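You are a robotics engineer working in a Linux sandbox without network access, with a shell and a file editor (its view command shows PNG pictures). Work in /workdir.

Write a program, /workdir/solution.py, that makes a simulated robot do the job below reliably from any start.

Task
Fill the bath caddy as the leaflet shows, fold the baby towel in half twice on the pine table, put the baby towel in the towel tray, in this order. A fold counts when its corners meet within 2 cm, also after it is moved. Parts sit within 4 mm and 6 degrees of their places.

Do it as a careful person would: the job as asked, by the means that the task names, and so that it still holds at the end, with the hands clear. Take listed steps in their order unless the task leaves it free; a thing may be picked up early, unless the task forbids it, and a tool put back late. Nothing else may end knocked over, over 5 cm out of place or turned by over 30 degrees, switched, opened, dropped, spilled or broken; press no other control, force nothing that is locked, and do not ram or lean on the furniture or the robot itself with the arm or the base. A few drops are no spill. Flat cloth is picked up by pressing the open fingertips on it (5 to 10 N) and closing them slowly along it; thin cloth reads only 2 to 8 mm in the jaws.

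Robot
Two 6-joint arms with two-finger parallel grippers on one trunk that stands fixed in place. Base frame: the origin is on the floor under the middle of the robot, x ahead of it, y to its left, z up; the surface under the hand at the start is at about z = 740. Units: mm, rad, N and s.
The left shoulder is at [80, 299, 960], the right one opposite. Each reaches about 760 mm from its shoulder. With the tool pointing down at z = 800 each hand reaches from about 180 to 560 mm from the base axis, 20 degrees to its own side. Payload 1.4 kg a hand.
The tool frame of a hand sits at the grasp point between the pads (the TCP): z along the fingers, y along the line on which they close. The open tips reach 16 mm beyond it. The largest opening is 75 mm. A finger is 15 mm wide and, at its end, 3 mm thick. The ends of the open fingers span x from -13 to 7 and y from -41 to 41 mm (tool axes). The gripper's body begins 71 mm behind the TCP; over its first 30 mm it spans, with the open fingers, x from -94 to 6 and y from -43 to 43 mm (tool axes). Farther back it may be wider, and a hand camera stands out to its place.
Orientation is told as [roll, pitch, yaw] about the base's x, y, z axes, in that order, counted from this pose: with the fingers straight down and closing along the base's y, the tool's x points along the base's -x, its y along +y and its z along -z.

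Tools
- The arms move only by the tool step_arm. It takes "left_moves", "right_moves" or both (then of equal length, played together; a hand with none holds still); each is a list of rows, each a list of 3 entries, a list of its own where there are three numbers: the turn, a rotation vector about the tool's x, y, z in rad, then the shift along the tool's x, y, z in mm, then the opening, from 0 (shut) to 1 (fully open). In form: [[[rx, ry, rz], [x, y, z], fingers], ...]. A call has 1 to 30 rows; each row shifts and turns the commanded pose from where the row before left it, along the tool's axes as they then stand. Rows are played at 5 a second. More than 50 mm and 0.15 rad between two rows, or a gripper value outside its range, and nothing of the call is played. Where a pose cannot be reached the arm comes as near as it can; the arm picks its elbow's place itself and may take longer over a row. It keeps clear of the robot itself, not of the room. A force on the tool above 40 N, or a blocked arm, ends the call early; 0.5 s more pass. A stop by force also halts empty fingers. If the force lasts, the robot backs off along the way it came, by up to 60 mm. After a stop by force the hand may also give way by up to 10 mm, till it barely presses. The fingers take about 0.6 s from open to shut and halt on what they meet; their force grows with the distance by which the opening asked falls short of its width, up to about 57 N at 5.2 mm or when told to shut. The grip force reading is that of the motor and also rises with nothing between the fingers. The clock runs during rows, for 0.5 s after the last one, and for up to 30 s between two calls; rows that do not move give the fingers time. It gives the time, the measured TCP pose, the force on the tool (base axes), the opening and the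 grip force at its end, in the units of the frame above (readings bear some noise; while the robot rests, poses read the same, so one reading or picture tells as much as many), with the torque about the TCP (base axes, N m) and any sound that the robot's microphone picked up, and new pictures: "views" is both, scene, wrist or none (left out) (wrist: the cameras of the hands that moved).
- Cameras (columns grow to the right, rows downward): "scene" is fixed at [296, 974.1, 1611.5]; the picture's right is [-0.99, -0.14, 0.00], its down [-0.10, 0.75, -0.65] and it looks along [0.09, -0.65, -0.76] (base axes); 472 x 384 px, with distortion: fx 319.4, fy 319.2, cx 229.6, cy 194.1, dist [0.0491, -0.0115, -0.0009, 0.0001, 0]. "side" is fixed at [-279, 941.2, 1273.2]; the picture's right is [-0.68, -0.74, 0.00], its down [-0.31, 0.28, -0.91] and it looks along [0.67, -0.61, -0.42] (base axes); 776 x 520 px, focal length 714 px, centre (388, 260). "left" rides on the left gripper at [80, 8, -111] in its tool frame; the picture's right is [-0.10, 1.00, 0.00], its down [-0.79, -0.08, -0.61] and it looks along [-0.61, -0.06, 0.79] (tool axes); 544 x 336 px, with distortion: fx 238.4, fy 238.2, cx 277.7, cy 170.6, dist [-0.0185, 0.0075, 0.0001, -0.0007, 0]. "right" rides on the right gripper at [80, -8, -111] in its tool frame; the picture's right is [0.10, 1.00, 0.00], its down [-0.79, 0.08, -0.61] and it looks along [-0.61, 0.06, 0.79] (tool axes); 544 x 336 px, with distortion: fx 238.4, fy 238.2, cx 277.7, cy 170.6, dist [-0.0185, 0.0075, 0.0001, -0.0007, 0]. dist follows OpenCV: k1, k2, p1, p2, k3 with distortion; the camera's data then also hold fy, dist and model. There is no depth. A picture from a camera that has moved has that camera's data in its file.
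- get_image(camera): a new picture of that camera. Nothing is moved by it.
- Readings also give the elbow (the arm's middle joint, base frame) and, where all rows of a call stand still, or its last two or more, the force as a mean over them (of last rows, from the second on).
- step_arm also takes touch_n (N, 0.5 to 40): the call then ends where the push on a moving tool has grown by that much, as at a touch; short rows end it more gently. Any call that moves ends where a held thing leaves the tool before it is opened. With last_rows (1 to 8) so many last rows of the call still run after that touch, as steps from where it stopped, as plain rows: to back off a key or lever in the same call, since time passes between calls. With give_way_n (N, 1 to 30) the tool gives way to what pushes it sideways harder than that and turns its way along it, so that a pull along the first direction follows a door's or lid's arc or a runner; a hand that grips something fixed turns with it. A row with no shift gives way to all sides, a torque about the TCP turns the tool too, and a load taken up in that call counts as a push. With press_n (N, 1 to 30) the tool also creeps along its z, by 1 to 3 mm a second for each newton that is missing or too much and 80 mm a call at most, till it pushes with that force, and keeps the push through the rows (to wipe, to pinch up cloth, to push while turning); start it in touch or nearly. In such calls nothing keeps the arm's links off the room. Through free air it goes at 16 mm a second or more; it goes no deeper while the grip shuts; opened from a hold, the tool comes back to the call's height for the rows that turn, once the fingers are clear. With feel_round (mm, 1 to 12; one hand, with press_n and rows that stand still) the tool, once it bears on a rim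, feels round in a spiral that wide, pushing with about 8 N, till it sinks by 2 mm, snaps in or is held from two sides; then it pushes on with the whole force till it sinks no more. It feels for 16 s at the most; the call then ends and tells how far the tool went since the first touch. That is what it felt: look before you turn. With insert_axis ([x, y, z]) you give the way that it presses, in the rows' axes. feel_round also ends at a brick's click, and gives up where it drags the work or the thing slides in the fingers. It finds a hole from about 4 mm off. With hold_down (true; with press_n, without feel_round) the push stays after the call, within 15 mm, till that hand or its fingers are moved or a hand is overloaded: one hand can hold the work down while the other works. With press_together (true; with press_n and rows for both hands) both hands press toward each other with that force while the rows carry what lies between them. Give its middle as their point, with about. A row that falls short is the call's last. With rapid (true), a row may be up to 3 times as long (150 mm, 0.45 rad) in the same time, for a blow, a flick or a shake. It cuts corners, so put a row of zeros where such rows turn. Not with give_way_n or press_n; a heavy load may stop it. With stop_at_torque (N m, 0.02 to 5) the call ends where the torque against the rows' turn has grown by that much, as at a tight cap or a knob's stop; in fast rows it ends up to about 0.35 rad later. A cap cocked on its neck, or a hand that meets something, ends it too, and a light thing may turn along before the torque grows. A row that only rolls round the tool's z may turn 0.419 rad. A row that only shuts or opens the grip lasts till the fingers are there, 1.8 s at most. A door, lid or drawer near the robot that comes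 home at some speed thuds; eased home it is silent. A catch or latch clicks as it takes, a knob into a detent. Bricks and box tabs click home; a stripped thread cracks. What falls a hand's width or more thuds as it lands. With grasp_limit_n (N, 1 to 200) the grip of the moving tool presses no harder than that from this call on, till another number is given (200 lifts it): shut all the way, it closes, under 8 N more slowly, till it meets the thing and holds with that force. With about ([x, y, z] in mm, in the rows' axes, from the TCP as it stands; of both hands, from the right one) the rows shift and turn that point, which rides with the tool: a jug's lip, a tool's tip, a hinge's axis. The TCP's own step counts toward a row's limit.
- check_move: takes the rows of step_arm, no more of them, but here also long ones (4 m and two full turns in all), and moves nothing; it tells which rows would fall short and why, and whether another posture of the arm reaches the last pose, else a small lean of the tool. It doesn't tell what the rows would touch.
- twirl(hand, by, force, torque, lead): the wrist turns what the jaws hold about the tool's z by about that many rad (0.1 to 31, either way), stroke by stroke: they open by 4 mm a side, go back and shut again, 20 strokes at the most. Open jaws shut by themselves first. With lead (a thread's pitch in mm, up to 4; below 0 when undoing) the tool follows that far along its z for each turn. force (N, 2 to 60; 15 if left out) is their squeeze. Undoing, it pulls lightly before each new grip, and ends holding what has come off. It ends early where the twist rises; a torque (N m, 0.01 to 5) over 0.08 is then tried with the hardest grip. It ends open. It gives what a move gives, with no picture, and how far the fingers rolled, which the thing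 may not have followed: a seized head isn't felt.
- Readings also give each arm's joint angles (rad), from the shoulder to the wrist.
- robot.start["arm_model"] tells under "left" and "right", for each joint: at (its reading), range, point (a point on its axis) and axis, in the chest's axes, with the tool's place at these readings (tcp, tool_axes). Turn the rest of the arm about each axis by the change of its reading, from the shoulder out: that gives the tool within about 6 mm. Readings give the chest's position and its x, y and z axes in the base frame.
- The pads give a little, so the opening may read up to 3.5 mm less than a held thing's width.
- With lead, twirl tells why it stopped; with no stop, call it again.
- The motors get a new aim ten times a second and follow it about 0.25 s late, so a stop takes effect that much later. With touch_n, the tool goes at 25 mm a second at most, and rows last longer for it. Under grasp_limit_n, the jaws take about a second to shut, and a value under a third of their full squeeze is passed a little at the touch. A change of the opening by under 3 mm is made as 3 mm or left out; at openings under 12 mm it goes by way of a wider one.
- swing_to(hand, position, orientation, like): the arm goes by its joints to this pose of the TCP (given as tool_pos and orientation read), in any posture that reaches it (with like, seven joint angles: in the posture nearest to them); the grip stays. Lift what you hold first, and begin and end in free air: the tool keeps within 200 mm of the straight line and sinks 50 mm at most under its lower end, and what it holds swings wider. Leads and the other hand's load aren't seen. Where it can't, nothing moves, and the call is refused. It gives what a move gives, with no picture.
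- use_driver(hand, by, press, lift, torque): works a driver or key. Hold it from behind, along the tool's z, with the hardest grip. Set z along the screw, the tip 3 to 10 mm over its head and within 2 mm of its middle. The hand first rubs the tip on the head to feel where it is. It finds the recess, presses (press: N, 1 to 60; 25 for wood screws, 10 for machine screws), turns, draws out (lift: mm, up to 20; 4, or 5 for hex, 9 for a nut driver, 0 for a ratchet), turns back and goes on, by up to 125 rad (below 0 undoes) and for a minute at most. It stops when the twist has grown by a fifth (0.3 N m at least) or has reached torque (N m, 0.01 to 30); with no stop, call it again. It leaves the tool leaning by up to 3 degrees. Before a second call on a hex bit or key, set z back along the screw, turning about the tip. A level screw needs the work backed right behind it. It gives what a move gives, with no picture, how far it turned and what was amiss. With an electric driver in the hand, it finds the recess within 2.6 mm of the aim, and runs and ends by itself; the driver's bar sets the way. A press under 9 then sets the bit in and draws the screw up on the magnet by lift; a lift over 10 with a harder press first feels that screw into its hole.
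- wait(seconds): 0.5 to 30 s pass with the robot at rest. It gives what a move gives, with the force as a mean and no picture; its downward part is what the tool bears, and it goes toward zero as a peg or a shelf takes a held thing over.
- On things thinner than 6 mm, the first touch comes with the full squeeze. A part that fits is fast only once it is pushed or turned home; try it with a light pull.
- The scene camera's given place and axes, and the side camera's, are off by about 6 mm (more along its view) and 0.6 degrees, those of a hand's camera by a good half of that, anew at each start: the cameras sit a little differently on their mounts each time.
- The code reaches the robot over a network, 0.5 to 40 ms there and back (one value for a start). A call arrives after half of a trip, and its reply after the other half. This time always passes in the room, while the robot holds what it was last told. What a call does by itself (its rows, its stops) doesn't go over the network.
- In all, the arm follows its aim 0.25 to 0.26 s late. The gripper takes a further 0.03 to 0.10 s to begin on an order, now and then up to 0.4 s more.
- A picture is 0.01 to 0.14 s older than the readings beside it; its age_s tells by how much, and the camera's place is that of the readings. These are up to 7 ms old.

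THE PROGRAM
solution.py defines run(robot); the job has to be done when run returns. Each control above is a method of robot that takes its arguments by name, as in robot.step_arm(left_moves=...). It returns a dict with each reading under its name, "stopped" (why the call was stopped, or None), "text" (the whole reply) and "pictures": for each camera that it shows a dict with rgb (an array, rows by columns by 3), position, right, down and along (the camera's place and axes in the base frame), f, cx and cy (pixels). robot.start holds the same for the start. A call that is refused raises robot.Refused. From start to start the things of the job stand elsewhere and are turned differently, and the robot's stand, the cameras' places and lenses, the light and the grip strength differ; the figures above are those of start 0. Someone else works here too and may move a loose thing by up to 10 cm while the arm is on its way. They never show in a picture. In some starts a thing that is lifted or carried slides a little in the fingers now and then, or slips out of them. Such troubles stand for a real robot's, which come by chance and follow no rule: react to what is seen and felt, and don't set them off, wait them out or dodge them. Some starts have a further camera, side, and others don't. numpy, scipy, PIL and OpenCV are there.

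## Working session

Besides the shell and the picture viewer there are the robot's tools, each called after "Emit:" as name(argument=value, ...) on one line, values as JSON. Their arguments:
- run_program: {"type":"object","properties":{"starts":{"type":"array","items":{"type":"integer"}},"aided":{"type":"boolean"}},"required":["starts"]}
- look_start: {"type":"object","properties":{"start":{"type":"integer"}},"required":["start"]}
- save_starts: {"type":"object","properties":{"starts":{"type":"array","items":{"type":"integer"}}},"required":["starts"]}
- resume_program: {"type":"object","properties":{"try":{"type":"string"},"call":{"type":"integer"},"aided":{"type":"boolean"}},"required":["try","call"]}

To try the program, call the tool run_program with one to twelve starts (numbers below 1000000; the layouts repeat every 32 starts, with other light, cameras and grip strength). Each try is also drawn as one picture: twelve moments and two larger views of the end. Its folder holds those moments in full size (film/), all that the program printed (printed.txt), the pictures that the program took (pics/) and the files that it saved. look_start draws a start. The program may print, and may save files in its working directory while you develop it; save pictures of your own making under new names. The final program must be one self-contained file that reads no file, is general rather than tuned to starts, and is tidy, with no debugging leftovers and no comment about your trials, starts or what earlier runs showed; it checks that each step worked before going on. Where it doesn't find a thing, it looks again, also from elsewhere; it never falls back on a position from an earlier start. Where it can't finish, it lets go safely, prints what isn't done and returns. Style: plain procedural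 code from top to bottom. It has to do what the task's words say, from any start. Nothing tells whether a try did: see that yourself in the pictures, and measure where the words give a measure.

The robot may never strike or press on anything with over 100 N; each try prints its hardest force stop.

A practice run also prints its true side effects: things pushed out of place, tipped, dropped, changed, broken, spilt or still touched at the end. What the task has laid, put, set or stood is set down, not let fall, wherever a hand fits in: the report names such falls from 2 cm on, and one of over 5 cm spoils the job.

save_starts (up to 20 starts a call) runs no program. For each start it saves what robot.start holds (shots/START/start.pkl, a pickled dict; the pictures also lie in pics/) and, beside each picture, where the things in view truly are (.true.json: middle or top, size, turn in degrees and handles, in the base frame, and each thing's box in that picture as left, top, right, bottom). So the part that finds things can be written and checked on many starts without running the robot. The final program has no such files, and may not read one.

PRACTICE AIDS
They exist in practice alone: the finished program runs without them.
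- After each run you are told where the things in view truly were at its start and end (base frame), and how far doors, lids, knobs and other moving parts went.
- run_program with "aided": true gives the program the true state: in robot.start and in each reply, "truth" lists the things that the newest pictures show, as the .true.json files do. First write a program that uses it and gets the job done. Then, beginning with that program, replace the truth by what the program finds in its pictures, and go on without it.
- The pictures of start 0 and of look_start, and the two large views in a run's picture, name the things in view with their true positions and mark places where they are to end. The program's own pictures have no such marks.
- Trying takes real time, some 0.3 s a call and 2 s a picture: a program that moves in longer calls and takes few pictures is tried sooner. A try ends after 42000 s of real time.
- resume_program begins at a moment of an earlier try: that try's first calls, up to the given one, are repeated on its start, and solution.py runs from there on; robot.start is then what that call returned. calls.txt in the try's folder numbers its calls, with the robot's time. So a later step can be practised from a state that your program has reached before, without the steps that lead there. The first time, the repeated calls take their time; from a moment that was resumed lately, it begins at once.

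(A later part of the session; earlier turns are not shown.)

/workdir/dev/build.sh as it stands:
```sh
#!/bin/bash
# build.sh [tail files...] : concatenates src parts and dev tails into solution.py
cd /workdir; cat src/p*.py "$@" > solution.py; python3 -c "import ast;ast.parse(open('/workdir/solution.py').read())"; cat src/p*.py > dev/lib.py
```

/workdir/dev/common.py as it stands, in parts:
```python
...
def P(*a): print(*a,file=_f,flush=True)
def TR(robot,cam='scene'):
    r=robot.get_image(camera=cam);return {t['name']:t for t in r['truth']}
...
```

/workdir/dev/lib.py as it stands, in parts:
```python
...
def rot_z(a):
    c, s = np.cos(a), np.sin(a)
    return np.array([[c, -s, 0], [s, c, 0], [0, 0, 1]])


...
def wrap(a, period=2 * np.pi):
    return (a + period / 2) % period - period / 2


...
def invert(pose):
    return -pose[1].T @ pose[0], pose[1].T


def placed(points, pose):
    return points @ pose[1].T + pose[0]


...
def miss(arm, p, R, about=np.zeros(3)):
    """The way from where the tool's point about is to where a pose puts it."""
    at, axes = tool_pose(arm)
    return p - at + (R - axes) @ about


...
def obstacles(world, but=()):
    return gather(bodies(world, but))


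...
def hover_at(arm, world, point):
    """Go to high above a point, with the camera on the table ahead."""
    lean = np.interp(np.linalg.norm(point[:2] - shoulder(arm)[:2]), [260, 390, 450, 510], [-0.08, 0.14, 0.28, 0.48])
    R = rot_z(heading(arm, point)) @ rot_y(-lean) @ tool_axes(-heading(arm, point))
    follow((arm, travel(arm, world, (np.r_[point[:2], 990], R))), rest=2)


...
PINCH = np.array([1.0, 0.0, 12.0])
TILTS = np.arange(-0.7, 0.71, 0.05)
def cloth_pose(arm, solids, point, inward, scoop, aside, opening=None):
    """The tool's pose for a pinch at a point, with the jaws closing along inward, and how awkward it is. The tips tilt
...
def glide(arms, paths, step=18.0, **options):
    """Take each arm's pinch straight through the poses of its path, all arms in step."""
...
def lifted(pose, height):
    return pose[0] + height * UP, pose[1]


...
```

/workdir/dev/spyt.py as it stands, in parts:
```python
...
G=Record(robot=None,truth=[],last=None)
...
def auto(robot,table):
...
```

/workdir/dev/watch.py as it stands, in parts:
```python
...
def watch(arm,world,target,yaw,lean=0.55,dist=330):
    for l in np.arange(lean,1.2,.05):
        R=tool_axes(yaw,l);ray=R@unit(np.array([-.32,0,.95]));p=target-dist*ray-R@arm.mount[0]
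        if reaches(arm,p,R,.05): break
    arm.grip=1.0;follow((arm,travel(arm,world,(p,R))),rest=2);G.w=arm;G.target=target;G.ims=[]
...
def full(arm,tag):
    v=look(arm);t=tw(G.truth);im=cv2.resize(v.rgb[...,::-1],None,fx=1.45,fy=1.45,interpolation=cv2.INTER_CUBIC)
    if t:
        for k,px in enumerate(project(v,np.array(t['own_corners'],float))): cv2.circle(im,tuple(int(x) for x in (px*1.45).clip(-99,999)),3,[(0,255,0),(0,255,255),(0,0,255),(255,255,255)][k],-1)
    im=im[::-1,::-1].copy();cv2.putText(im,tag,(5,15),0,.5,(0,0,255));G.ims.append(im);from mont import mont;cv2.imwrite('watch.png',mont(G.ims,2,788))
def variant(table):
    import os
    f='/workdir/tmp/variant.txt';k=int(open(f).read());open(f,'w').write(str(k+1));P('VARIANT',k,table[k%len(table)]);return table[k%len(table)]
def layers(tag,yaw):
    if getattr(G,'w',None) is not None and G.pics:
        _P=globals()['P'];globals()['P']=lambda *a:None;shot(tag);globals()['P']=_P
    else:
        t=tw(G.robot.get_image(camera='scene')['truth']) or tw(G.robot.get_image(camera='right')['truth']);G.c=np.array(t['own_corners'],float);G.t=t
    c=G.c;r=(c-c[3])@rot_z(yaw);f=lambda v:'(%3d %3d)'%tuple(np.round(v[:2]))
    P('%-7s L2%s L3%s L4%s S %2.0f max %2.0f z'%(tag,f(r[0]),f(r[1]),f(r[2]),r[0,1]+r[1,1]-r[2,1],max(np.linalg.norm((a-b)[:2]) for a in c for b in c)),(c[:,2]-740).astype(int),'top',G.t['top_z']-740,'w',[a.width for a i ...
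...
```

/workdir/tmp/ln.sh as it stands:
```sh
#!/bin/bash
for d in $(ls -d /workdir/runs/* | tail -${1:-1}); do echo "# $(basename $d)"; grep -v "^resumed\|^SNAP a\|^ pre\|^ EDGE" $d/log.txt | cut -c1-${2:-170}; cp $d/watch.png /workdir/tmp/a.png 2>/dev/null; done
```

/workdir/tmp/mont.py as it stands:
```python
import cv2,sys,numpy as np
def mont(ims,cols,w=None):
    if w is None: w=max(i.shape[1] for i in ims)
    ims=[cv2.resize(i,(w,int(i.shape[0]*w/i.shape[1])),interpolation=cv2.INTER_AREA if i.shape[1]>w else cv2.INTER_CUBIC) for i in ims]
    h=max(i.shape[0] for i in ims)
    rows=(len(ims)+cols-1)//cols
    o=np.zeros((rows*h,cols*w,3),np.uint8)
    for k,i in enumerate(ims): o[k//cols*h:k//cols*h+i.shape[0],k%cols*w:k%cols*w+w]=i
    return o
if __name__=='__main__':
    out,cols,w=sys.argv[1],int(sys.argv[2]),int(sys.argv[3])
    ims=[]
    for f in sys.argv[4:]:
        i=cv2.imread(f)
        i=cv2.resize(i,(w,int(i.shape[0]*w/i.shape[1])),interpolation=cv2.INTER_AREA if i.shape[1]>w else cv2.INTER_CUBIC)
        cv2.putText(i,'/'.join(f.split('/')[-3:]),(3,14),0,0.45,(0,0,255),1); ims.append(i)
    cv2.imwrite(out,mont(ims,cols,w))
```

View /workdir/tmp/a.png

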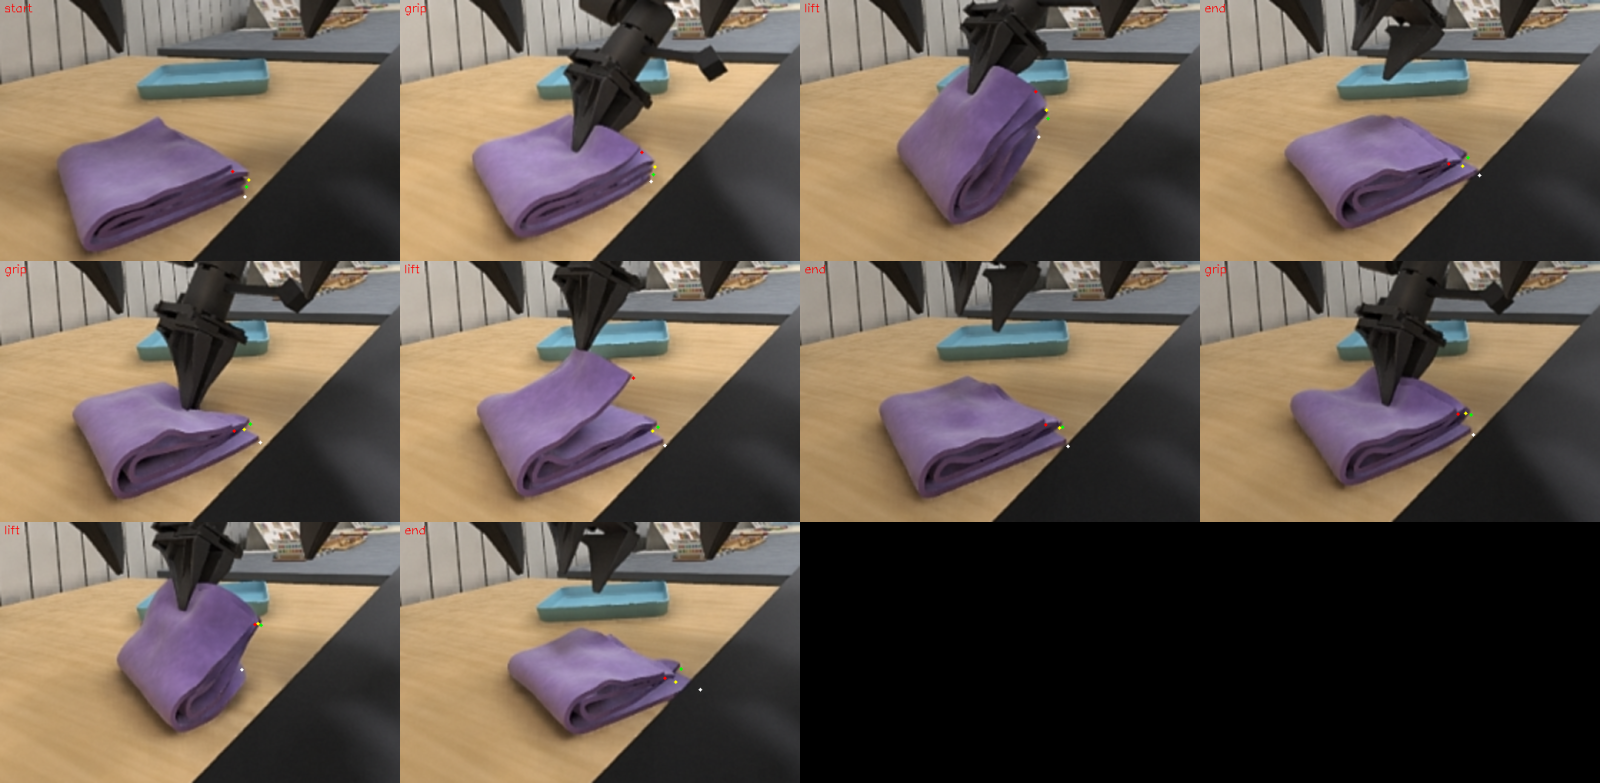

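```bash
cd /workdir/runs && for d in 06[0-3]*; do echo "# $d"; grep -v "^resumed\|^SNAP\|^ pre\|^ EDGE\|^TRAY \|^ BOX" $d/log.txt | cut -c1-130; done | head -90
```

```text
# 060_start26
# 061_start20
VARIANT 0 (0.3, 56, 38, 22, 0, 0.2)
[np.float64(-0.34999999999999964)] 1.978928514289307
start   L2( -4   5) L3( -5   8) L4( -9  -6) S 19 max 15 z [ 8 13 22  3] top 30.0 w [74.5, 56.4] [484.  41.]
press   L2( -4   5) L3( -5   8) L4( -9  -6) S 19 max 15 z [ 8 13 22  3] top 30.0 w [74.5, 56.4] [484.  41.]
grip    L2( -4   5) L3( -5   8) L4( -8  -5) S 18 max 13 z [ 8 13 23  3] top 38.0 w [74.5, 8.2] [490.  46.]
lift    L2( -3   6) L3( -4   9) L4( -8  -5) S 20 max 15 z [ 8 13 23  3] top 44.0 w [74.5, 7.9] [500.  -7.]
front   L2( -3   6) L3( -2  10) L4( -6  -5) S 21 max 16 z [ 7 12 22  3] top 95.0 w [74.5, 7.6] [ 530. -220.]
in      L2( -4   5) L3( -4  10) L4( -2  -9) S 23 max 19 z [13 18 26  7] top 50.0 w [74.5, 7.6] [ 585. -318.]
end     L2( -4   5) L3( -3   9) L4( -1 -11) S 25 max 20 z [13 18 25  7] top 37.0 w [74.5, 29.7] [ 586. -317.]
# 062_start20
VARIANT 1 (0.6, 46, 29, 14, 0, 0.6)
[np.float64(-0.5999999999999999)] 5.689122755473769
start   L2( -4   5) L3( -5   8) L4( -9  -6) S 19 max 15 z [ 8 13 22  3] top 30.0 w [74.5, 46.4] [484.  41.]
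press   L2( -4   5) L3( -5   8) L4( -9  -6) S 19 max 15 z [ 8 13 22  3] top 30.0 w [74.5, 46.0] [484.  41.]
grip    L2( -4   5) L3( -5   8) L4( -5 -10) S 23 max 18 z [ 8 13 22  3] top 28.0 w [74.5, 5.8] [486.  49.]
lift    L2( -4   6) L3( -5   9) L4( -1 -21) S 36 max 30 z [ 8 13 20  3] top 34.0 w [74.5, 5.2] [494.  22.]
front   L2( -2   7) L3( -2  11) L4( -3 -16) S 34 max 28 z [ 8 13 20  3] top 81.0 w [74.5, 5.0] [ 531. -199.]
in      L2( -2   5) L3( -2   8) L4(  1 -26) S 38 max 34 z [12 17 24  7] top 43.0 w [74.5, 5.0] [ 581. -301.]
end     L2( -2   5) L3( -2   9) L4(  2 -25) S 40 max 34 z [12 17 24  7] top 38.0 w [74.5, 27.0] [ 581. -301.]
# 063_start20
VARIANT 2 (0.85, 38, 22, 12, -4, 0.85)
[np.float64(-0.7)] 9.38223296508492
start   L2( -4   5) L3( -5   8) L4( -9  -6) S 19 max 15 z [ 8 13 22  3] top 30.0 w [74.5, 38.4] [484.  41.]
press   L2( -4   5) L3( -5   8) L4( -9  -6) S 19 max 15 z [ 8 13 22  3] top 30.0 w [74.5, 38.2] [484.  41.]
grip    L2( -4   5) L3( -5   9) L4( -6  -7) S 21 max 16 z [ 8 13 23  3] top 28.0 w [74.5, 5.4] [485.  46.]
lift    L2( -4   5) L3( -5   8) L4( -7  -9) S 22 max 17 z [ 8 13 22  3] top 31.0 w [74.5, 5.2] [496.  14.]
front   L2( -3   7) L3( -2  11) L4( -7  -5) S 24 max 17 z [ 8 13 22  3] top 82.0 w [74.5, 5.2] [ 521. -207.]
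in      L2( -3   4) L3( -3   7) L4( -1 -11) S 22 max 18 z [12 17 26  7] top 35.0 w [74.5, 5.1] [ 568. -305.]
end     L2( -3   4) L3( -4   8) L4( -2 -14) S 25 max 22 z [12 17 25  7] top 33.0 w [74.5, 27.1] [ 568. -304.]
```

```bash
cd /workdir/runs && for s in 9 12 15 18 19 20 23 26; do echo "# $s"; awk '/^STAGE 0/{buf=""} {buf=buf"\n"$0} /^REL fold1/{print buf; exit}' 059_start$s/log.txt | grep "EDGE\|CARRY\|REL\|SNAP carry\|SNAP fold1" | sed 's/array//g; s/np.float64//g; s/  */ /g; s/\[ /[/g' | awk '/EDGE/{e[++n]=$0} /CARRY/{c=$0} /SNAP carry/{s=$0} /SNAP fold1/{f=$0} /REL/{print e[n-1]; print e[n]; print c; print s; print f; print}' | cut -c1-170; done
```

```text
# 9
 EDGE 83 [272.2 33.3] yaw 0.5 half 127.4 moved [1. 0.6] true [(0, 0, 131), (1, 1, -128)]
 EDGE 95 [476.2 13.4] yaw -1.6 half 127.1 moved [-8.6 21.8] true [(2, 4, 128), (3, 1, -132)]
 CARRY 96 [('l', 2.5, ([1.5, -7. , -1. ]), ([0.6, 19.9])), ('r', 2.9, ([1.4, 6. , 3.2]), ([1.7, 60.5]))]
SNAP carry 97 [455 156 777 445 -92 778 469 -114 743 476 145 743] 790.0 0.51
SNAP fold1 101 [474 149 749 481 -100 761 469 -114 743 476 145 743] 761.0 0.52
REL fold1 [-2 4 12 14] z [9 21 3 3] max 18
# 12

 EDGE 76 [188.8 97.3] yaw 0.1 half 128.0 moved [5.3 1.6] true [(0, 2, 131), (1, 4, -128)]


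SNAP fold1 87 [256 227 743 245 -27 743 578 -47 743 592 211 743] 747.0 1.0
REL fold1 [-336 16 -333 20] z [3 3 3 3] max 336
# 15

 EDGE 74 [191.7 46.6] yaw 0.4 half 126.2 moved [1.7 -0.4] true [(0, 0, 131), (1, 0, -128)]


SNAP fold1 85 [257 174 743 248 -80 743 581 -99 743 593 160 743] 747.0 1.0
REL fold1 [-336 14 -333 19] z [3 3 3 3] max 336
# 18

 EDGE 73 [214.9 149.4] yaw 2.0 half 128.7 moved [2.1 2.9] true [(0, 1, 130), (1, 1, -130)]


SNAP fold1 84 [254 280 743 251 25 743 585 15 743 590 274 743] 747.0 1.0
REL fold1 [-336 6 -334 10] z [3 3 3 3] max 336
# 19
 EDGE 92 [405.8 64.2] yaw -1.8 half 128.3 moved [0.6 0.4] true [(0, 0, 128), (1, 1, -131)]
 EDGE 104 [501.3 42.2] yaw -2.2 half 126.0 moved [-8.9 4.1] true [(2, -2, 130), (3, -1, -129)]
 CARRY 105 [('l', 2.3, ([-0.6, -7.1, 2.2]), ([-0.6, -14.9])), ('r', 2.3, ([2.7, 8. , 1. ]), ([0.6, 14.9]))]
SNAP carry 106 [483 185 779 474 -67 793 497 -88 743 507 171 743] 793.0 0.52
SNAP fold1 110 [500 182 751 503 -71 749 497 -88 743 507 171 743] 759.0 0.53
REL fold1 [-7 11 6 17] z [11 9 3 3] max 18
# 20
 EDGE 87 [307.3 -84. ] yaw -1.3 half 127.8 moved [3.1 -2.3] true [(0, -1, 132), (1, 1, -128)]
 EDGE 99 [486. -85.1] yaw 0.3 half 124.2 moved [-10.7 -0.2] true [(2, 1, 126), (3, 0, -133)]
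 CARRY 100 [('l', 2.2, ([2.8, -7.9, 1.1]), ([0.1, -14.9])), ('r', 2.7, ([2.1, 6.4, 0.8]), ([-0.1, 14.9]))]
SNAP carry 101 [461 49 780 458 -194 776 486 -211 743 485 48 743] 789.0 0.52
SNAP fold1 105 [481 53 750 490 -197 756 486 -211 743 485 48 743] 756.0 0.52
REL fold1 [-4 5 4 14] z [10 16 3 3] max 15
# 23
 EDGE 82 [282.5 47.5] yaw 3.5 half 126.1 moved [2.5 1.7] true [(0, -1, 129), (1, -2, -131)]
 EDGE 94 [486.6 30.6] yaw 3.7 half 126.4 moved [-12.2 0.1] true [(2, 5, 135), (3, 2, -125)]
 CARRY 95 [('l', 2.4, ([2.4, -7.8, 0.6]), ([-1.3, 19.8])), ('r', 2.4, ([-0.3, 4. , 1. ]), ([-3.9, 60.4]))]
SNAP carry 96 [452 167 780 464 -78 783 488 -104 743 477 155 743] 786.0 0.53
SNAP fold1 100 [472 165 750 497 -82 751 488 -104 743 478 155 743] 761.0 0.53
REL fold1 [-6 10 9 22] z [10 11 3 3] max 24
# 26
 EDGE 83 [250.3 107.3] yaw 2.1 half 128.6 moved [0.6 1.2] true [(0, 0, 129), (1, 5, -131)]
 EDGE 95 [476.9 84. ] yaw 1.0 half 126.5 moved [-4.9 5.9] true [(2, -2, 129), (3, -1, -130)]
 CARRY 96 [('l', 2.4, ([2.6, -8.3, 1. ]), ([0.2, -10. ])), ('r', 2.7, ([2.8, 8.5, 1.8]), ([-0.3, 19.9]))]
SNAP carry 97 [450 225 781 459 -19 777 481 -45 743 476 214 743] 789.0 0.51
SNAP fold1 101 [469 225 751 500 -20 757 481 -45 743 476 214 743] 759.0 0.53
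REL fold1 [-7 11 19 25] z [11 17 3 3] max 31
```

```bash
cd /workdir/runs && grep "SNAP tray\|^TRAY " 059_start*/log.txt | cut -c1-110 | awk -F: '{k=$1} /SNAP tray/{print prev; print} {prev=$0}' ; grep "^TRAY " 059_start{9,23,18}/log.txt | cut -c1-80
```

```text
059_start12/log.txt:TRAY 186 [ 338.9 -177.2] (array([-4.1, -0.2]), np.float64(0.1))
059_start12/log.txt:SNAP tray 206 [ 436 -156  753  432 -145  755  417 -159  766  440 -164  747] 779.0 0.28
059_start15/log.txt:TRAY 185 [ 401.4 -211.4] (array([ 1.4, -5.4]), np.float64(-0.4))
059_start15/log.txt:SNAP tray 205 [ 493 -149  753  487 -142  753  477 -164  767  497 -152  747] 779.0 0.28
059_start18/log.txt:TRAY 188 [ 378.4 -121.8] (array([-4.6, -8.8]), np.float64(-0.3))
059_start18/log.txt:SNAP tray 208 [443 -43 753 438 -39 756 421 -57 767 450 -50 747] 790.0 0.27
059_start19/log.txt:TRAY 170 [ 534.8 -218.7] (array([-8.2, -2.7]), np.float64(-1.0))
059_start19/log.txt:SNAP tray 190 [ 624 -179  754  610 -164  760  607 -188  768  630 -183  747] 775.0 0.28
059_start20/log.txt:TRAY 166 [ 527.1 -400.5] (array([-4.9, -2.5]), np.float64(-0.4))
059_start20/log.txt:SNAP tray 186 [ 580 -309  752  579 -305  757  595 -324  764  583 -311  747] 778.0 0.27
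059_start23/log.txt:TRAY 157 [ 463.2 -249.8] (array([ 1.2, -1.8]), np.float64(-0.2))
059_start23/log.txt:SNAP tray 177 [ 556 -219  753  554 -219  759  549 -246  765  559 -225  747] 778.0 0.28
059_start26/log.txt:TRAY 157 [ 479.  -239.3] (array([-11. ,  -7.3]), np.float64(-0.8))
059_start26/log.txt:SNAP tray 177 [ 588 -223  753  587 -216  755  569 -231  768  589 -235  747] 774.0 0.28
059_start9/log.txt:TRAY 158 [ 492.  -281.9] (array([-2. , -4.9]), np.float64(-0.3))
059_start9/log.txt:SNAP tray 178 [ 558 -196  752  554 -192  756  556 -216  768  561 -197  747] 776.0 0.27
059_start9/log.txt:TRAY 58 [ 492.4 -280.3] (array([-1.6, -3.3]), np.float64(-0.1
059_start9/log.txt:TRAY 158 [ 492.  -281.9] (array([-2. , -4.9]), np.float64(-0.
059_start9/log.txt:TRAY 200 [ 493.9 -280.1] (array([-0.1, -3.1]), np.float64(-0.
059_start23/log.txt:TRAY 57 [ 463.1 -250.7] (array([ 1.1, -2.7]), np.float64(-0.
059_start23/log.txt:TRAY 157 [ 463.2 -249.8] (array([ 1.2, -1.8]), np.float64(-0
059_start23/log.txt:TRAY 202 [ 463.9 -249.2] (array([ 1.9, -1.2]), np.float64(-0
059_start18/log.txt:TRAY 57 [ 376.6 -119.1] (array([-4.4, -9.1]), np.float64(0.6
059_start18/log.txt:TRAY 188 [ 378.4 -121.8] (array([-4.6, -8.8]), np.float64(-0
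059_start18/log.txt:TRAY 229 [ 380.4 -122.6] (array([-2.6, -9.6]), np.float64(-0
```

```bash
cd /workdir
cat > dev/tail_f.py <<'E'
def run(robot):
    robot,L,Rt=auto(robot,[('059_start23',177),('059_start18',208)]);world=robot.extra;G.keep=False;G.quiet=True;G.pics=False
    VS=variant([[[(55,-62,40),(55,-62,18)],[(55,-88,38),(55,-55,26)],[(55,-85,30),(55,10,30)],[(55,-85,26),(55,10,26)],[(55,-85,22),(55,10,22)]],
                [[(55,-85,31),(55,20,31)],[(55,-85,28),(55,20,28)],[(0,-85,28),(0,20,28)],[(60,-85,24),(60,20,24)],[(0,-85,24),(0,20,24)]]])
    try:
        arm=Rt;T=TR(robot);tr=T['towel tray'];at=np.array(tr.get('top') or tr['centre'],float);ty=wrap(np.radians(tr['yaw']+90),np.pi);G.tray0=at;G.T=T
        F=(np.r_[at[:2],740],rot_z(ty));layers('start',ty);S=obstacles(world)
        for path in VS:
            P(path)
            def pose(k,aside): return cloth_pose(arm,S,placed(np.array(k,float),F),F[1][:,1],0,aside)
            aside=min(TILTS,key=lambda a:9*a*a+sum(pose(k,a).cost for k in path))
            ps=[pose(k,aside).pose for k in path];ps=[lifted(p,4) for p in ps]
            arm.grip=0;glide([arm],[[lifted(ps[0],40)]],learn=.3);glide([arm],[[lifted(ps[0],12)]],step=8,learn=.6);glide([arm],[[ps[0]]],step=4,learn=0);m=-miss(arm,*ps[0],PINCH)
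            glide([arm],[ps[1:]],step=5,learn=0);P('aside %.2f'%aside,m,-miss(arm,*ps[-1],PINCH));layers('there',ty)
            glide([arm],[[lifted(ps[-1],40)]],learn=0);layers('after',ty)
    except Exception: P(traceback.format_exc()[-600:])
E
echo 0 > tmp/variant.txt; dev/build.sh dev/common.py dev/spyt.py dev/watch.py dev/tail_f.py
```

```text
(no output)
```

Emit:
resume_program(try="059_start23", call=177, aided=true)

```text
start 23: the program ran to its end; ended at 308 s after 38 calls; force stops 0; side effects: none; picture: runs/067_start23/film.png
truly, at the start (base frame, mm): bath caddy middle [455.0, 316.0, 760.0], turned -90.0 degrees; bath foam bottle middle [570.0, 516.0, 802.0], turned -163.0 degrees; shampoo bottle middle [450.0, 691.0, 799.0], turned 79.0 degrees; body milk bottle middle [580.0, 331.0, 794.0], turned -60.0 degrees; massage oil bottle middle [331.0, 490.0, 789.0], turned 166.0 degrees; caddy divider middle [337.0, 619.0, 769.0], turned -100.0 degrees; caddy divider middle [328.0, 567.0, 769.0], turned -100.0 degrees; baby soap middle [528.0, 684.0, 752.0], turned 104.0 degrees; cream jar middle [269.0, 473.0, 763.0], turned 78.0 degrees; little duck middle [331.0, 347.0, 764.0], turned 6.0 degrees; baby hairbrush middle [253.0, 220.0, 805.0], turned -89.0 degrees; bath thermometer middle [315.0, 224.0, 797.0], turned -89.0 degrees; baby towel middle [449.0, 55.0, 745.0], its own corners [[274.0, 176.0, 743.0], [288.0, -83.0, 743.0], [622.0, -42.0, 743.0], [612.0, 183.0, 743.0]], 96% lying open; pine table top [595.0, 200.0, 740.0], turned -90.0 degrees; towel tray top [462.0, -248.0, 744.0], turned -109.0 degrees; slotted block middle [333.0, 593.0, 750.0], turned -100.0 degrees
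truly, at the end (base frame, mm): bath caddy middle [455.0, 316.0, 760.0], turned -90.0 degrees; bath foam bottle middle [570.0, 516.0, 802.0], turned -163.0 degrees; shampoo bottle middle [450.0, 691.0, 799.0], turned 79.0 degrees; body milk bottle middle [580.0, 331.0, 794.0], turned -60.0 degrees; massage oil bottle middle [331.0, 490.0, 789.0], turned 166.0 degrees; caddy divider middle [337.0, 619.0, 769.0], turned -100.0 degrees; caddy divider middle [328.0, 567.0, 769.0], turned -100.0 degrees; baby soap middle [528.0, 684.0, 752.0], turned 104.0 degrees; cream jar middle [269.0, 473.0, 763.0], turned 78.0 degrees; little duck middle [331.0, 347.0, 764.0], turned 6.0 degrees; baby hairbrush middle [253.0, 220.0, 805.0], turned -89.0 degrees; bath thermometer middle [315.0, 224.0, 797.0], turned -89.0 degrees; baby towel middle [468.0, -230.0, 757.0], its own corners [[542.0, -180.0, 766.0], [539.0, -178.0, 770.0], [544.0, -193.0, 783.0], [548.0, -184.0, 749.0]], 26% lying open; pine table top [595.0, 200.0, 740.0], turned -90.0 degrees; towel tray top [462.0, -246.0, 744.0], turned -109.0 degrees; towel tray middle [462.0, -246.0, 754.0], turned -109.0 degrees
```

```bash
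cd /workdir && tmp/ln.sh 1
```

```text
# 067_start23
VARIANT 0 [[(55, -62, 40), (55, -62, 18)], [(55, -88, 38), (55, -55, 26)], [(55, -85, 30), (55, 10, 30)], [(55, -85, 26), (55, 10, 26)], [(55, -85, 22), (55, 10, 22)]]
start   L2( -5   5) L3( -7   4) L4( -3 -23) S 32 max 28 z [13 19 25  7] top 38.0 w [51.6, 29.7] [ 559. -225.]
[(55, -62, 40), (55, -62, 18)]
aside 0.00 [-0.1 -1.   0.7] [-1.  -0.3  2.1]
there   L2( -5   5) L3( -7   4) L4( -2 -24) S 33 max 29 z [13 19 25  7] top 38.0 w [51.6, 0.0] [ 559. -225.]
after   L2( -5   5) L3( -7   4) L4( -2 -24) S 33 max 29 z [13 19 25  7] top 38.0 w [51.6, 0.0] [ 559. -225.]
[(55, -88, 38), (55, -55, 26)]
aside 0.00 [ 0.3 -0.9  1.2] [-0.6 -1.6  1. ]
there   L2( -5   5) L3( -7   4) L4( -2 -24) S 33 max 29 z [13 19 25  7] top 38.0 w [51.6, 0.0] [ 559. -225.]
after   L2( -5   5) L3( -7   4) L4( -2 -23) S 32 max 28 z [13 19 25  7] top 38.0 w [51.6, 0.0] [ 559. -225.]
[(55, -85, 30), (55, 10, 30)]
aside -0.05 [ 0.1 -0.7  0.5] [ 0.3 -0.7  1.5]
there   L2( -5   5) L3( -7   4) L4( -2 -23) S 32 max 28 z [13 19 25  7] top 38.0 w [51.6, 0.0] [ 559. -225.]
after   L2( -5   5) L3( -7   4) L4( -2 -23) S 32 max 28 z [13 19 25  7] top 38.0 w [51.6, 0.0] [ 559. -225.]
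[(55, -85, 26), (55, 10, 26)]
aside -0.05 [ 0.6 -0.1  1.3] [ 0.7 -4.   2. ]
there   L2( -4   2) L3( -7   2) L4(  2 -14) S 18 max 18 z [14 20 29  7] top 36.0 w [51.6, 0.0] [ 550. -187.]
after   L2( -3   1) L3( -7   2) L4(  2 -15) S 18 max 19 z [14 20 28  7] top 36.0 w [51.6, 0.0] [ 550. -187.]
[(55, -85, 22), (55, 10, 22)]
aside -0.05 [ 0.9 -0.9  1.8] [ 0.5 -5.2  2.5]
there   L2( -7   2) L3(-10   3) L4( -2  -8) S 12 max 14 z [26 30 45  9] top 50.0 w [51.6, 0.0] [ 548. -184.]
after   L2( -7   2) L3(-10   3) L4( -1 -10) S 14 max 16 z [26 30 43  9] top 43.0 w [51.6, 0.0] [ 548. -184.]
```

```bash
cd /workdir && ls runs | tail -2
cat > dev/tail_f.py <<'E'
def run(robot):
    robot,L,Rt=auto(robot,[('059_start23',177),('059_start18',208),('059_start9',178),('059_start15',205),('059_start20',186),('059_start19',190)]);world=robot.extra;G.keep=False;G.quiet=True;G.pics=False
    h,x,opening=variant([(24,50,0),(20,50,0),(26,45,0)])
    try:
        arm=Rt;T=TR(robot);tr=T['towel tray'];at=np.array(tr.get('top') or tr['centre'],float);ty=wrap(np.radians(tr['yaw']+90),np.pi);G.tray0=at;G.T=T
        F=(np.r_[at[:2],740],rot_z(ty));S=obstacles(world)
        def lay(tag): layers(tag,ty);P('          L1 in tray',placed(G.c[3],invert(F))[:2])
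        path=[(x,y,h) for y in (-72,-45,-20,5,25,45)]
        def pose(k,aside): return cloth_pose(arm,S,placed(np.array(k,float),F),F[1][:,1],0,aside)
        aside=min(TILTS,key=lambda a:9*a*a+sum(pose(k,a).cost for k in path))
        ps=[lifted(pose(k,aside).pose,4) for k in path];lay('start')
        arm.grip=0;glide([arm],[[lifted(ps[0],40)]],learn=.3);glide([arm],[[lifted(ps[0],16)]],step=8,learn=.6);glide([arm],[[ps[0]]],step=4,learn=0)
        for k,p in zip(path[1:],ps[1:]):
            glide([arm],[[p]],step=5,learn=0);lay('y%d %.0f'%(k[1],-miss(arm,*p,PINCH)[2]))
        glide([arm],[[lifted(ps[-1],40)]],learn=0);lay('after');G.ims=[]
        hover_at(arm,world,F[0]+[-90,0,0]);full(arm,'end');lay('end')
    except Exception: P(traceback.format_exc()[-600:])
E
echo 0 > tmp/variant.txt; dev/build.sh dev/common.py dev/spyt.py dev/watch.py dev/tail_f.py
cat > tmp/ln.sh <<'E'
#!/bin/bash
for d in $(ls -d /workdir/runs/* | tail -${1:-1}); do echo "# $(basename $d)"; grep -v "^resumed\|^SNAP a\|^ pre\|^ EDGE" $d/log.txt | sed -z 's/ w \[[^]]*\] \[[^]]*\]\n *L1 in tray/ L1/g' | cut -c1-${2:-170}; done
python3 - <<F
import glob,cv2,sys,numpy as np
sys.path.insert(0,'/workdir/tmp');from mont import mont
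ims=[cv2.imread(d+'/watch.png') for d in sorted(glob.glob('/workdir/runs/*'))[-${1:-1}:]];ims=[i for i in ims if i is not None]
if len(ims)==1: cv2.imwrite('/workdir/tmp/a.png',ims[0])
elif ims:
    ims=[i[:,:np.flatnonzero(i.any((0,2)))[-1]+1] for i in ims];n=1 if ims[0].shape[1]>900 else 3 if len(ims)>2 else 2
    cv2.imwrite('/workdir/tmp/a.png',mont(ims,n,1500//n))
F
E
```

```text
066_start20
067_start23
```

Emit:
resume_program(try="059_start23", call=177, aided=true)

```text
start 23: the program ran to its end; ended at 282 s after 23 calls; force stops 0; side effects: none; picture: runs/068_start23/film.png
truly, at the start (base frame, mm): bath caddy middle [455.0, 316.0, 760.0], turned -90.0 degrees; bath foam bottle middle [570.0, 516.0, 802.0], turned -163.0 degrees; shampoo bottle middle [450.0, 691.0, 799.0], turned 79.0 degrees; body milk bottle middle [580.0, 331.0, 794.0], turned -60.0 degrees; massage oil bottle middle [331.0, 490.0, 789.0], turned 166.0 degrees; caddy divider middle [337.0, 619.0, 769.0], turned -100.0 degrees; caddy divider middle [328.0, 567.0, 769.0], turned -100.0 degrees; baby soap middle [528.0, 684.0, 752.0], turned 104.0 degrees; cream jar middle [269.0, 473.0, 763.0], turned 78.0 degrees; little duck middle [331.0, 347.0, 764.0], turned 6.0 degrees; baby hairbrush middle [253.0, 220.0, 805.0], turned -89.0 degrees; bath thermometer middle [315.0, 224.0, 797.0], turned -89.0 degrees; baby towel middle [449.0, 55.0, 745.0], its own corners [[274.0, 176.0, 743.0], [288.0, -83.0, 743.0], [622.0, -42.0, 743.0], [612.0, 183.0, 743.0]], 96% lying open; pine table top [595.0, 200.0, 740.0], turned -90.0 degrees; towel tray top [462.0, -248.0, 744.0], turned -109.0 degrees; slotted block middle [333.0, 593.0, 750.0], turned -100.0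 degrees
truly, at the end (base frame, mm): bath caddy middle [455.0, 316.0, 760.0], turned -90.0 degrees; bath foam bottle middle [570.0, 516.0, 802.0], turned -163.0 degrees; shampoo bottle middle [450.0, 691.0, 799.0], turned 79.0 degrees; body milk bottle middle [580.0, 331.0, 794.0], turned -60.0 degrees; massage oil bottle middle [331.0, 490.0, 789.0], turned 166.0 degrees; caddy divider middle [337.0, 619.0, 769.0], turned -100.0 degrees; caddy divider middle [328.0, 567.0, 769.0], turned -100.0 degrees; baby soap middle [528.0, 684.0, 752.0], turned 104.0 degrees; cream jar middle [269.0, 473.0, 763.0], turned 78.0 degrees; little duck middle [331.0, 347.0, 764.0], turned 6.0 degrees; baby hairbrush middle [253.0, 220.0, 805.0], turned -89.0 degrees; bath thermometer middle [315.0, 224.0, 797.0], turned -89.0 degrees; baby towel middle [466.0, -210.0, 760.0], its own corners [[511.0, -166.0, 813.0], [504.0, -163.0, 818.0], [516.0, -181.0, 813.0], [524.0, -165.0, 794.0]], 24% lying open; pine table top [595.0, 200.0, 740.0], turned -90.0 degrees; towel tray top [462.0, -248.0, 744.0], turned -109.0 degrees; towel tray middle [462.0, -248.0, 754.0], turned -109.0 degrees
```

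Emit:
resume_program(try="059_start9", call=178, aided=true)

```text
start 9: the program ran to its end; ended at 288 s after 24 calls; force stops 0; side effects: none; picture: runs/069_start9/film.png
truly, at the start (base frame, mm): bath caddy middle [472.0, 343.0, 760.0], turned 91.0 degrees; bath foam bottle middle [541.0, 531.0, 802.0], turned 93.0 degrees; shampoo bottle middle [327.0, 718.0, 799.0], turned 21.0 degrees; body milk bottle middle [541.0, 587.0, 794.0], turned -12.0 degrees; massage oil bottle middle [227.0, 472.0, 789.0], turned -21.0 degrees; caddy divider middle [291.0, 609.0, 769.0], turned -74.0 degrees; caddy divider middle [305.0, 559.0, 769.0], turned -74.0 degrees; baby soap middle [277.0, 318.0, 752.0], turned 53.0 degrees; cream jar middle [317.0, 424.0, 763.0], turned 111.0 degrees; little duck middle [402.0, 662.0, 764.0], turned -44.0 degrees; baby hairbrush middle [291.0, 219.0, 805.0], turned -95.0 degrees; bath thermometer middle [353.0, 217.0, 797.0], turned -95.0 degrees; baby towel middle [441.0, 36.0, 745.0], its own corners [[271.0, 164.0, 743.0], [274.0, -95.0, 743.0], [610.0, -70.0, 743.0], [610.0, 156.0, 743.0]], 95% lying open; pine table top [595.0, 200.0, 740.0], turned -90.0 degrees; towel tray top [494.0, -277.0, 744.0], turned -69.0 degrees; brush block middle [323.0, 219.0, 756.0], turned -95.0 degrees
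truly, at the end (base frame, mm): bath caddy middle [472.0, 343.0, 760.0], turned 91.0 degrees; bath foam bottle middle [541.0, 531.0, 802.0], turned 93.0 degrees; shampoo bottle middle [327.0, 718.0, 799.0], turned 21.0 degrees; body milk bottle middle [541.0, 587.0, 794.0], turned -12.0 degrees; massage oil bottle middle [227.0, 472.0, 789.0], turned -21.0 degrees; caddy divider middle [291.0, 609.0, 769.0], turned -74.0 degrees; caddy divider middle [305.0, 559.0, 769.0], turned -74.0 degrees; baby soap middle [277.0, 318.0, 752.0], turned 53.0 degrees; cream jar middle [317.0, 424.0, 763.0], turned 111.0 degrees; little duck middle [402.0, 662.0, 764.0], turned -44.0 degrees; baby hairbrush middle [291.0, 219.0, 805.0], turned -95.0 degrees; bath thermometer middle [353.0, 217.0, 797.0], turned -95.0 degrees; baby towel middle [474.0, -225.0, 758.0], its own corners [[510.0, -149.0, 754.0], [506.0, -148.0, 761.0], [498.0, -162.0, 809.0], [513.0, -151.0, 748.0]], 25% lying open; pine table top [595.0, 200.0, 740.0], turned -90.0 degrees; towel tray top [485.0, -255.0, 744.0], turned -66.0 degrees; towel tray middle [485.0, -255.0, 754.0], turned -66.0 degrees
```

Emit:
resume_program(try="059_start18", call=208, aided=true)

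```text
start 18: the program ran to its end; ended at 332 s after 23 calls; force stops 1, the hardest at 45 N; side effects: none; picture: runs/070_start18/film.png
truly, at the start (base frame, mm): bath caddy middle [492.0, 425.0, 760.0], turned -98.0 degrees; bath foam bottle middle [597.0, 729.0, 802.0], turned 87.0 degrees; shampoo bottle middle [433.0, 609.0, 799.0], turned -11.0 degrees; body milk bottle middle [359.0, 558.0, 794.0], turned -136.0 degrees; massage oil bottle middle [365.0, 407.0, 789.0], turned 169.0 degrees; caddy divider middle [317.0, 724.0, 769.0], turned -87.0 degrees; caddy divider middle [319.0, 672.0, 769.0], turned -87.0 degrees; baby soap middle [217.0, 711.0, 752.0], turned 177.0 degrees; cream jar middle [215.0, 570.0, 763.0], turned 36.0 degrees; little duck middle [253.0, 446.0, 764.0], turned -166.0 degrees; baby hairbrush middle [203.0, 316.0, 805.0], turned -70.0 degrees; bath thermometer middle [260.0, 340.0, 797.0], turned -70.0 degrees; baby towel middle [384.0, 155.0, 745.0], its own corners [[211.0, 279.0, 743.0], [220.0, 19.0, 743.0], [555.0, 53.0, 743.0], [550.0, 279.0, 743.0]], 95% lying open; pine table top [545.0, 300.0, 740.0], turned -90.0 degrees; towel tray top [381.0, -110.0, 744.0], turned -76.0 degrees; towel tray middle [381.0, -110.0, 754.0], turned -76.0 degrees
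truly, at the end (base frame, mm): bath caddy middle [492.0, 425.0, 760.0], turned -98.0 degrees; bath foam bottle middle [597.0, 729.0, 802.0], turned 87.0 degrees; shampoo bottle middle [433.0, 609.0, 799.0], turned -11.0 degrees; body milk bottle middle [359.0, 558.0, 794.0], turned -136.0 degrees; massage oil bottle middle [365.0, 407.0, 789.0], turned 169.0 degrees; caddy divider middle [317.0, 724.0, 769.0], turned -87.0 degrees; caddy divider middle [319.0, 672.0, 769.0], turned -87.0 degrees; baby soap middle [217.0, 711.0, 752.0], turned 177.0 degrees; cream jar middle [215.0, 570.0, 763.0], turned 36.0 degrees; little duck middle [253.0, 446.0, 764.0], turned -166.0 degrees; baby hairbrush middle [203.0, 316.0, 805.0], turned -70.0 degrees; bath thermometer middle [260.0, 340.0, 797.0], turned -70.0 degrees; baby towel middle [382.0, -125.0, 757.0], its own corners [[443.0, -43.0, 753.0], [438.0, -38.0, 756.0], [421.0, -57.0, 767.0], [450.0, -50.0, 747.0]], 27% lying open; pine table top [545.0, 300.0, 740.0], turned -90.0 degrees; towel tray top [383.0, -113.0, 744.0], turned -76.0 degrees; brush block middle [231.0, 329.0, 756.0], turned -70.0 degrees
```

```bash
cd /workdir && tmp/ln.sh 3
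```

```text
# 068_start23
VARIANT 0 (24, 50, 0)
start   L2( -5   5) L3( -7   4) L4( -3 -23) S 32 max 28 z [13 19 25  7] top 38.0 L1 [84.2 53.3]
y-45 1  L2( -5   5) L3( -8   4) L4(  0 -22) S 31 max 27 z [13 19 25  7] top 37.0 L1 [75.2 70.3]
y-20 1  L2( -4   1) L3( -7   2) L4(  1 -19) S 21 max 22 z [14 20 26  7] top 39.0 L1 [64.3 86.7]
y5 1    L2( -7   8) L3(-13  14) L4(  0  -2) S 25 max 21 z [38 45 42 21] top 45.0 L1 [54.2 88.4]
y25 1   L2(-10  -2) L3(-18  -1) L4( -1 -15) S 12 max 22 z [63 70 64 44] top 70.0 L1 [40.5 94.3]
y45 1   L2(-11  -7) L3(-20  -8) L4( -2 -21) S  6 max 22 z [73 79 73 55] top 79.0 L1 [31.3 96.4]
after   L2(-12  -5) L3(-19  -6) L4( -2 -18) S  7 max 21 z [73 78 73 54] top 78.0 L1 [31.6 98.7]
end     L2(-12  -5) L3(-20  -5) L4( -2 -18) S  8 max 22 z [73 78 73 54] top 78.0 L1 [31.6 98.7]
# 069_start9
VARIANT 1 (20, 50, 0)
start   L2( -2   2) L3( -5   7) L4(-11 -16) S 25 max 24 z [12 16 28  7] top 36.0 L1 [91.2 50.7]
REGAIN 182 right None [ 25.3  13.8  47.2 -45.9  66.7   8.7]
y-45 -1 L2( -2   2) L3( -5   7) L4( -9 -17) S 26 max 25 z [12 16 28  7] top 36.0 L1 [82.  71.3]
y-20 -2 L2( -2   2) L3( -6   2) L4( -9 -13) S 17 max 16 z [13 18 34  7] top 35.0 L1 [73.5 85.3]
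y5 -1   L2( -2   2) L3( -5   3) L4(-16  -8) S 13 max 18 z [14 21 68  8] top 68.0 L1 [68.1 85.3]
y25 -2  L2( -1   0) L3( -6   2) L4(-17  -8) S 11 max 19 z [14 21 74  9] top 74.0 L1 [64.6 98.4]
y45 -1  L2( -1   0) L3( -5   2) L4(-17  -8) S 11 max 19 z [15 21 75  9] top 75.0 L1 [ 62.1 114.3]
after   L2( -2   3) L3( -5   5) L4(-18  -5) S 13 max 19 z [14 21 69  8] top 69.0 L1 [ 62.9 110.8]
end     L2( -2   3) L3( -5   5) L4(-18  -5) S 13 max 19 z [14 21 69  8] top 69.0 L1 [ 62.9 110.8]
# 070_start18
VARIANT 2 (26, 45, 0)
start   L2( -5   8) L3( -9  14) L4(-30   0) S 22 max 30 z [13 16 27  7] top 50.0 L1 [80.3 44.9]
y-45 1  L2( -5   8) L3( -9  15) L4(-30   0) S 23 max 30 z [13 15 27  7] top 50.0 L1 [80.3 44.9]
y-20 1  L2( -5   8) L3( -9  15) L4(-30   0) S 23 max 30 z [13 15 27  7] top 50.0 L1 [80.3 44.9]
y5 1    L2( -5   8) L3( -9  14) L4(-30   0) S 22 max 30 z [13 16 27  7] top 50.0 L1 [80.3 44.9]
y25 1   L2( -5   8) L3( -9  15) L4(-30   0) S 23 max 30 z [13 15 26  7] top 50.0 L1 [80.3 44.9]
y45 1   L2( -5   8) L3( -9  15) L4(-30   0) S 23 max 30 z [13 15 24  7] top 50.0 L1 [80.3 44.9]
after   L2( -5   8) L3( -9  15) L4(-30   0) S 23 max 30 z [13 16 27  7] top 50.0 L1 [80.3 44.9]
end     L2( -5   8) L3( -9  15) L4(-30   0) S 23 max 30 z [13 16 27  7] top 50.0 L1 [80.3 44.9]
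```

```bash
cd /workdir/runs
for s in 20 23 12 9; do echo "# $s"; awk '/^STAGE 1/{buf=""} {buf=buf"\n"$0} /^REL fold2/{print buf; exit}' 059_start$s/log.txt | grep "EDGE\|CARRY\|SNAP\|GRIP" | sed 's/array//g; s/np.float64//g; s/  */ /g; s/\[ /[/g' | cut -c1-150; done; cat ../tmp/tv.py
```

```text
# 20
 EDGE 122 [405.6 -206.7] yaw 2.8 half 84.6 moved [5.2 -0.7] true [(1, 6, -85), (2, -8, -80)]
 EDGE 128 [406.4 -209.4] yaw 0.3 half 84.6 moved [-2.7 -0.6] true [(1, 12, -84), (2, -2, -80)]
 GRIP 131 [3.8] [-0.15] c0.5 [('r', ([-2. , 1.9, 2.3]), ([14.8, 24.5]))]
SNAP grip 132 [480 46 750 487 -204 756 479 -217 743 484 41 743] 762.0 0.5
 CARRY 133 [('r', 3.8, ([1.7, 3.7, 2.4]), ([14.9, 0.1]))]
SNAP carry 134 [480 46 750 489 -61 859 476 -78 858 484 41 743] 870.0 0.32
 EDGE 136 [396.8 43.8] yaw 1.5 half 84.6 moved [22.3 3.2] true [(0, 0, 83), (3, 5, 87)]
 CARRY 137 [('r', 3.8, ([2.1, 0.9, 0.8]), ([15.2, -9.5]))]
SNAP carry 138 [480 46 750 476 44 772 473 24 786 484 41 743] 814.0 0.28
SNAP fold2 142 [480 46 748 479 49 753 475 35 762 484 41 743] 770.0 0.28
# 23
 EDGE 117 [417.5 -104.1] yaw 7.0 half 83.3 moved [7.7 -3.7] true [(1, 12, -82), (2, -9, -70)]
 EDGE 123 [415.2 -105.3] yaw 6.2 half 84.4 moved [-1. 2.5] true [(1, 14, -84), (2, -7, -73)]
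 GRIP 126 [5.7] [0.15] c16.4 [('r', ([0.5, 1.3, 1.7]), ([-17.5, 22.7]))]
SNAP grip 127 [473 159 750 486 -92 751 475 -108 743 479 150 743] 759.0 0.51
 CARRY 128 [('r', 4.6, ([2.6, -1.4, 1. ]), ([-18. , 27.4]))]
SNAP carry 129 [473 159 750 486 23 858 466 -15 848 479 150 743] 866.0 0.35
 EDGE 131 [391.3 152. ] yaw 4.5 half 82.1 moved [15.6 5.1] true [(0, -1, 82), (3, 9, 87)]
 CARRY 132 [('r', 2.7, ([0.5, -3.1, -2.9]), ([-19. , 50.3]))]
SNAP carry 133 [473 159 750 477 134 783 460 117 796 479 150 743] 796.0 0.28
SNAP fold2 137 [473 159 749 473 153 755 465 141 761 479 150 743] 808.0 0.28
# 12
 EDGE 146 [396.7 -41.9] yaw -0.2 half 83.1 moved [7.7 1.9] true [(1, 10, -83), (2, -9, -65)]
 EDGE 152 [402.3 -43.6] yaw -4.4 half 83.2 moved [-1.7 -5.6] true [(1, 18, -77), (2, -3, -60)]
 GRIP 155 [3.8] [-0.25] c0.8 [('l', ([-0.2, -0.3, 2.9]), ([26.5, 22. ]))]
SNAP grip 156 [476 212 751 478 -40 758 452 -56 743 483 200 743] 761.0 0.5
 CARRY 157 [('l', 3.8, ([0.7, 0.7, -1.2]), ([24.7, -1.9]))]
SNAP carry 158 [476 212 751 482 105 840 465 60 857 484 200 743] 866.0 0.34
 EDGE 160 [397.6 213. ] yaw 0.9 half 84.5 moved [18.1 0. ] true [(0, 2, 78), (3, 14, 86)]
 CARRY 161 [('l', 3.8, ([-0.7, -0.8, -0.7]), ([25. , -14.1]))]
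SNAP carry 162 [476 212 751 460 214 761 452 183 793 484 200 743] 802.0 0.27
SNAP fold2 166 [477 212 748 467 216 752 451 206 763 484 200 743] 789.0 0.27
# 9
 EDGE 118 [399.5 -111. ] yaw 2.3 half 81.7 moved [10.1 0.3] true [(1, 8, -82), (2, -6, -69)]
 EDGE 124 [399.2 -111.4] yaw -1.5 half 81.7 moved [-0.4 0.3] true [(1, 14, -81), (2, -1, -70)]
 GRIP 127 [3.4] [-0.3] c2.1 [('r', ([-0.3, -1.8, 1.9]), ([30.2, 22.9]))]
SNAP grip 128 [472 145 749 490 -101 761 469 -116 743 475 141 743] 767.0 0.51
 CARRY 129 [('r', 3.2, ([-0.2, 2.5, 1.4]), ([29.5, -0.8]))]
SNAP carry 130 [472 145 749 459 60 841 451 -28 860 475 141 743] 870.0 0.33
 EDGE 132 [390.9 142.7] yaw 2.1 half 84.5 moved [19.2 1.4] true [(0, 1, 81), (3, 5, 84)]
 CARRY 133 [('r', 3.2, ([0.5, 1.3, 1.1]), ([29.4, 5.8]))]
SNAP carry 134 [472 145 750 462 145 767 453 102 796 475 141 743] 812.0 0.27
SNAP fold2 138 [472 145 748 468 149 752 453 135 765 475 141 743] 789.0 0.28
# tv.py RUN:n,n ... : zoomed crops of saved hand views round the towel, upright
from data import *
from mont import mont
ims=[]
for arg in sys.argv[1:]:
    run,idx=arg.split(':')
    have=sorted(int(f.split('/v')[-1][:-4]) for f in glob.glob('/workdir/runs/%s/v*.pkl'%run))
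    for n in idx.split(','):
        n=min(have,key=lambda k:abs(k-int(n)))
        v,T=pickle.load(open('/workdir/runs/%s/v%s.pkl'%(run,n),'rb'));v=unpack(v);im=v.rgb[...,::-1].copy()
        t=next((t for t in T if t['name']=='baby towel'),None)
        if t is None: continue
        px=project(v,np.array(t['corners'],float)).clip(0,[543,335]);m=(px.min(0)+px.max(0))/2;w=min(max(np.ptp(px,axis=0)*[1,1.33])*1.35+20,440);m=m.clip([w/2,w*.375],[544-w/2,336-w*.375])
        im=cv2.resize(cv2.getRectSubPix(im,(int(w),int(w*.75)),(float(m[0]),float(m[1]))),(400,300),interpolation=cv2.INTER_CUBIC)
        for k,q in enumerate(project(v,np.array(t['own_corners'],float))):
            x,y=((q-m)*400/int(w)+[200,150]).clip(-999,999).astype(int);cv2.circle(im,(int(x),int(y)),2,[(0,255,0),(0,255,255),(0,0,255),(255,255,255)][k],-1)
        im=im[::-1,::-1].copy();cv2.putText(im,run[-2:]+' %d'%n,(5,15),0,.5,(0,0,255));ims.append(im)
cv2.imwrite('/workdir/tmp/a.png',mont(ims,min(4,len(ims))))
```

```bash
cd /workdir/tmp && python3 tv.py 059_start12:146,152,160,175 059_start9:118,124,132,148 059_start26:112,123,131,147
```

```text
(no output)
```

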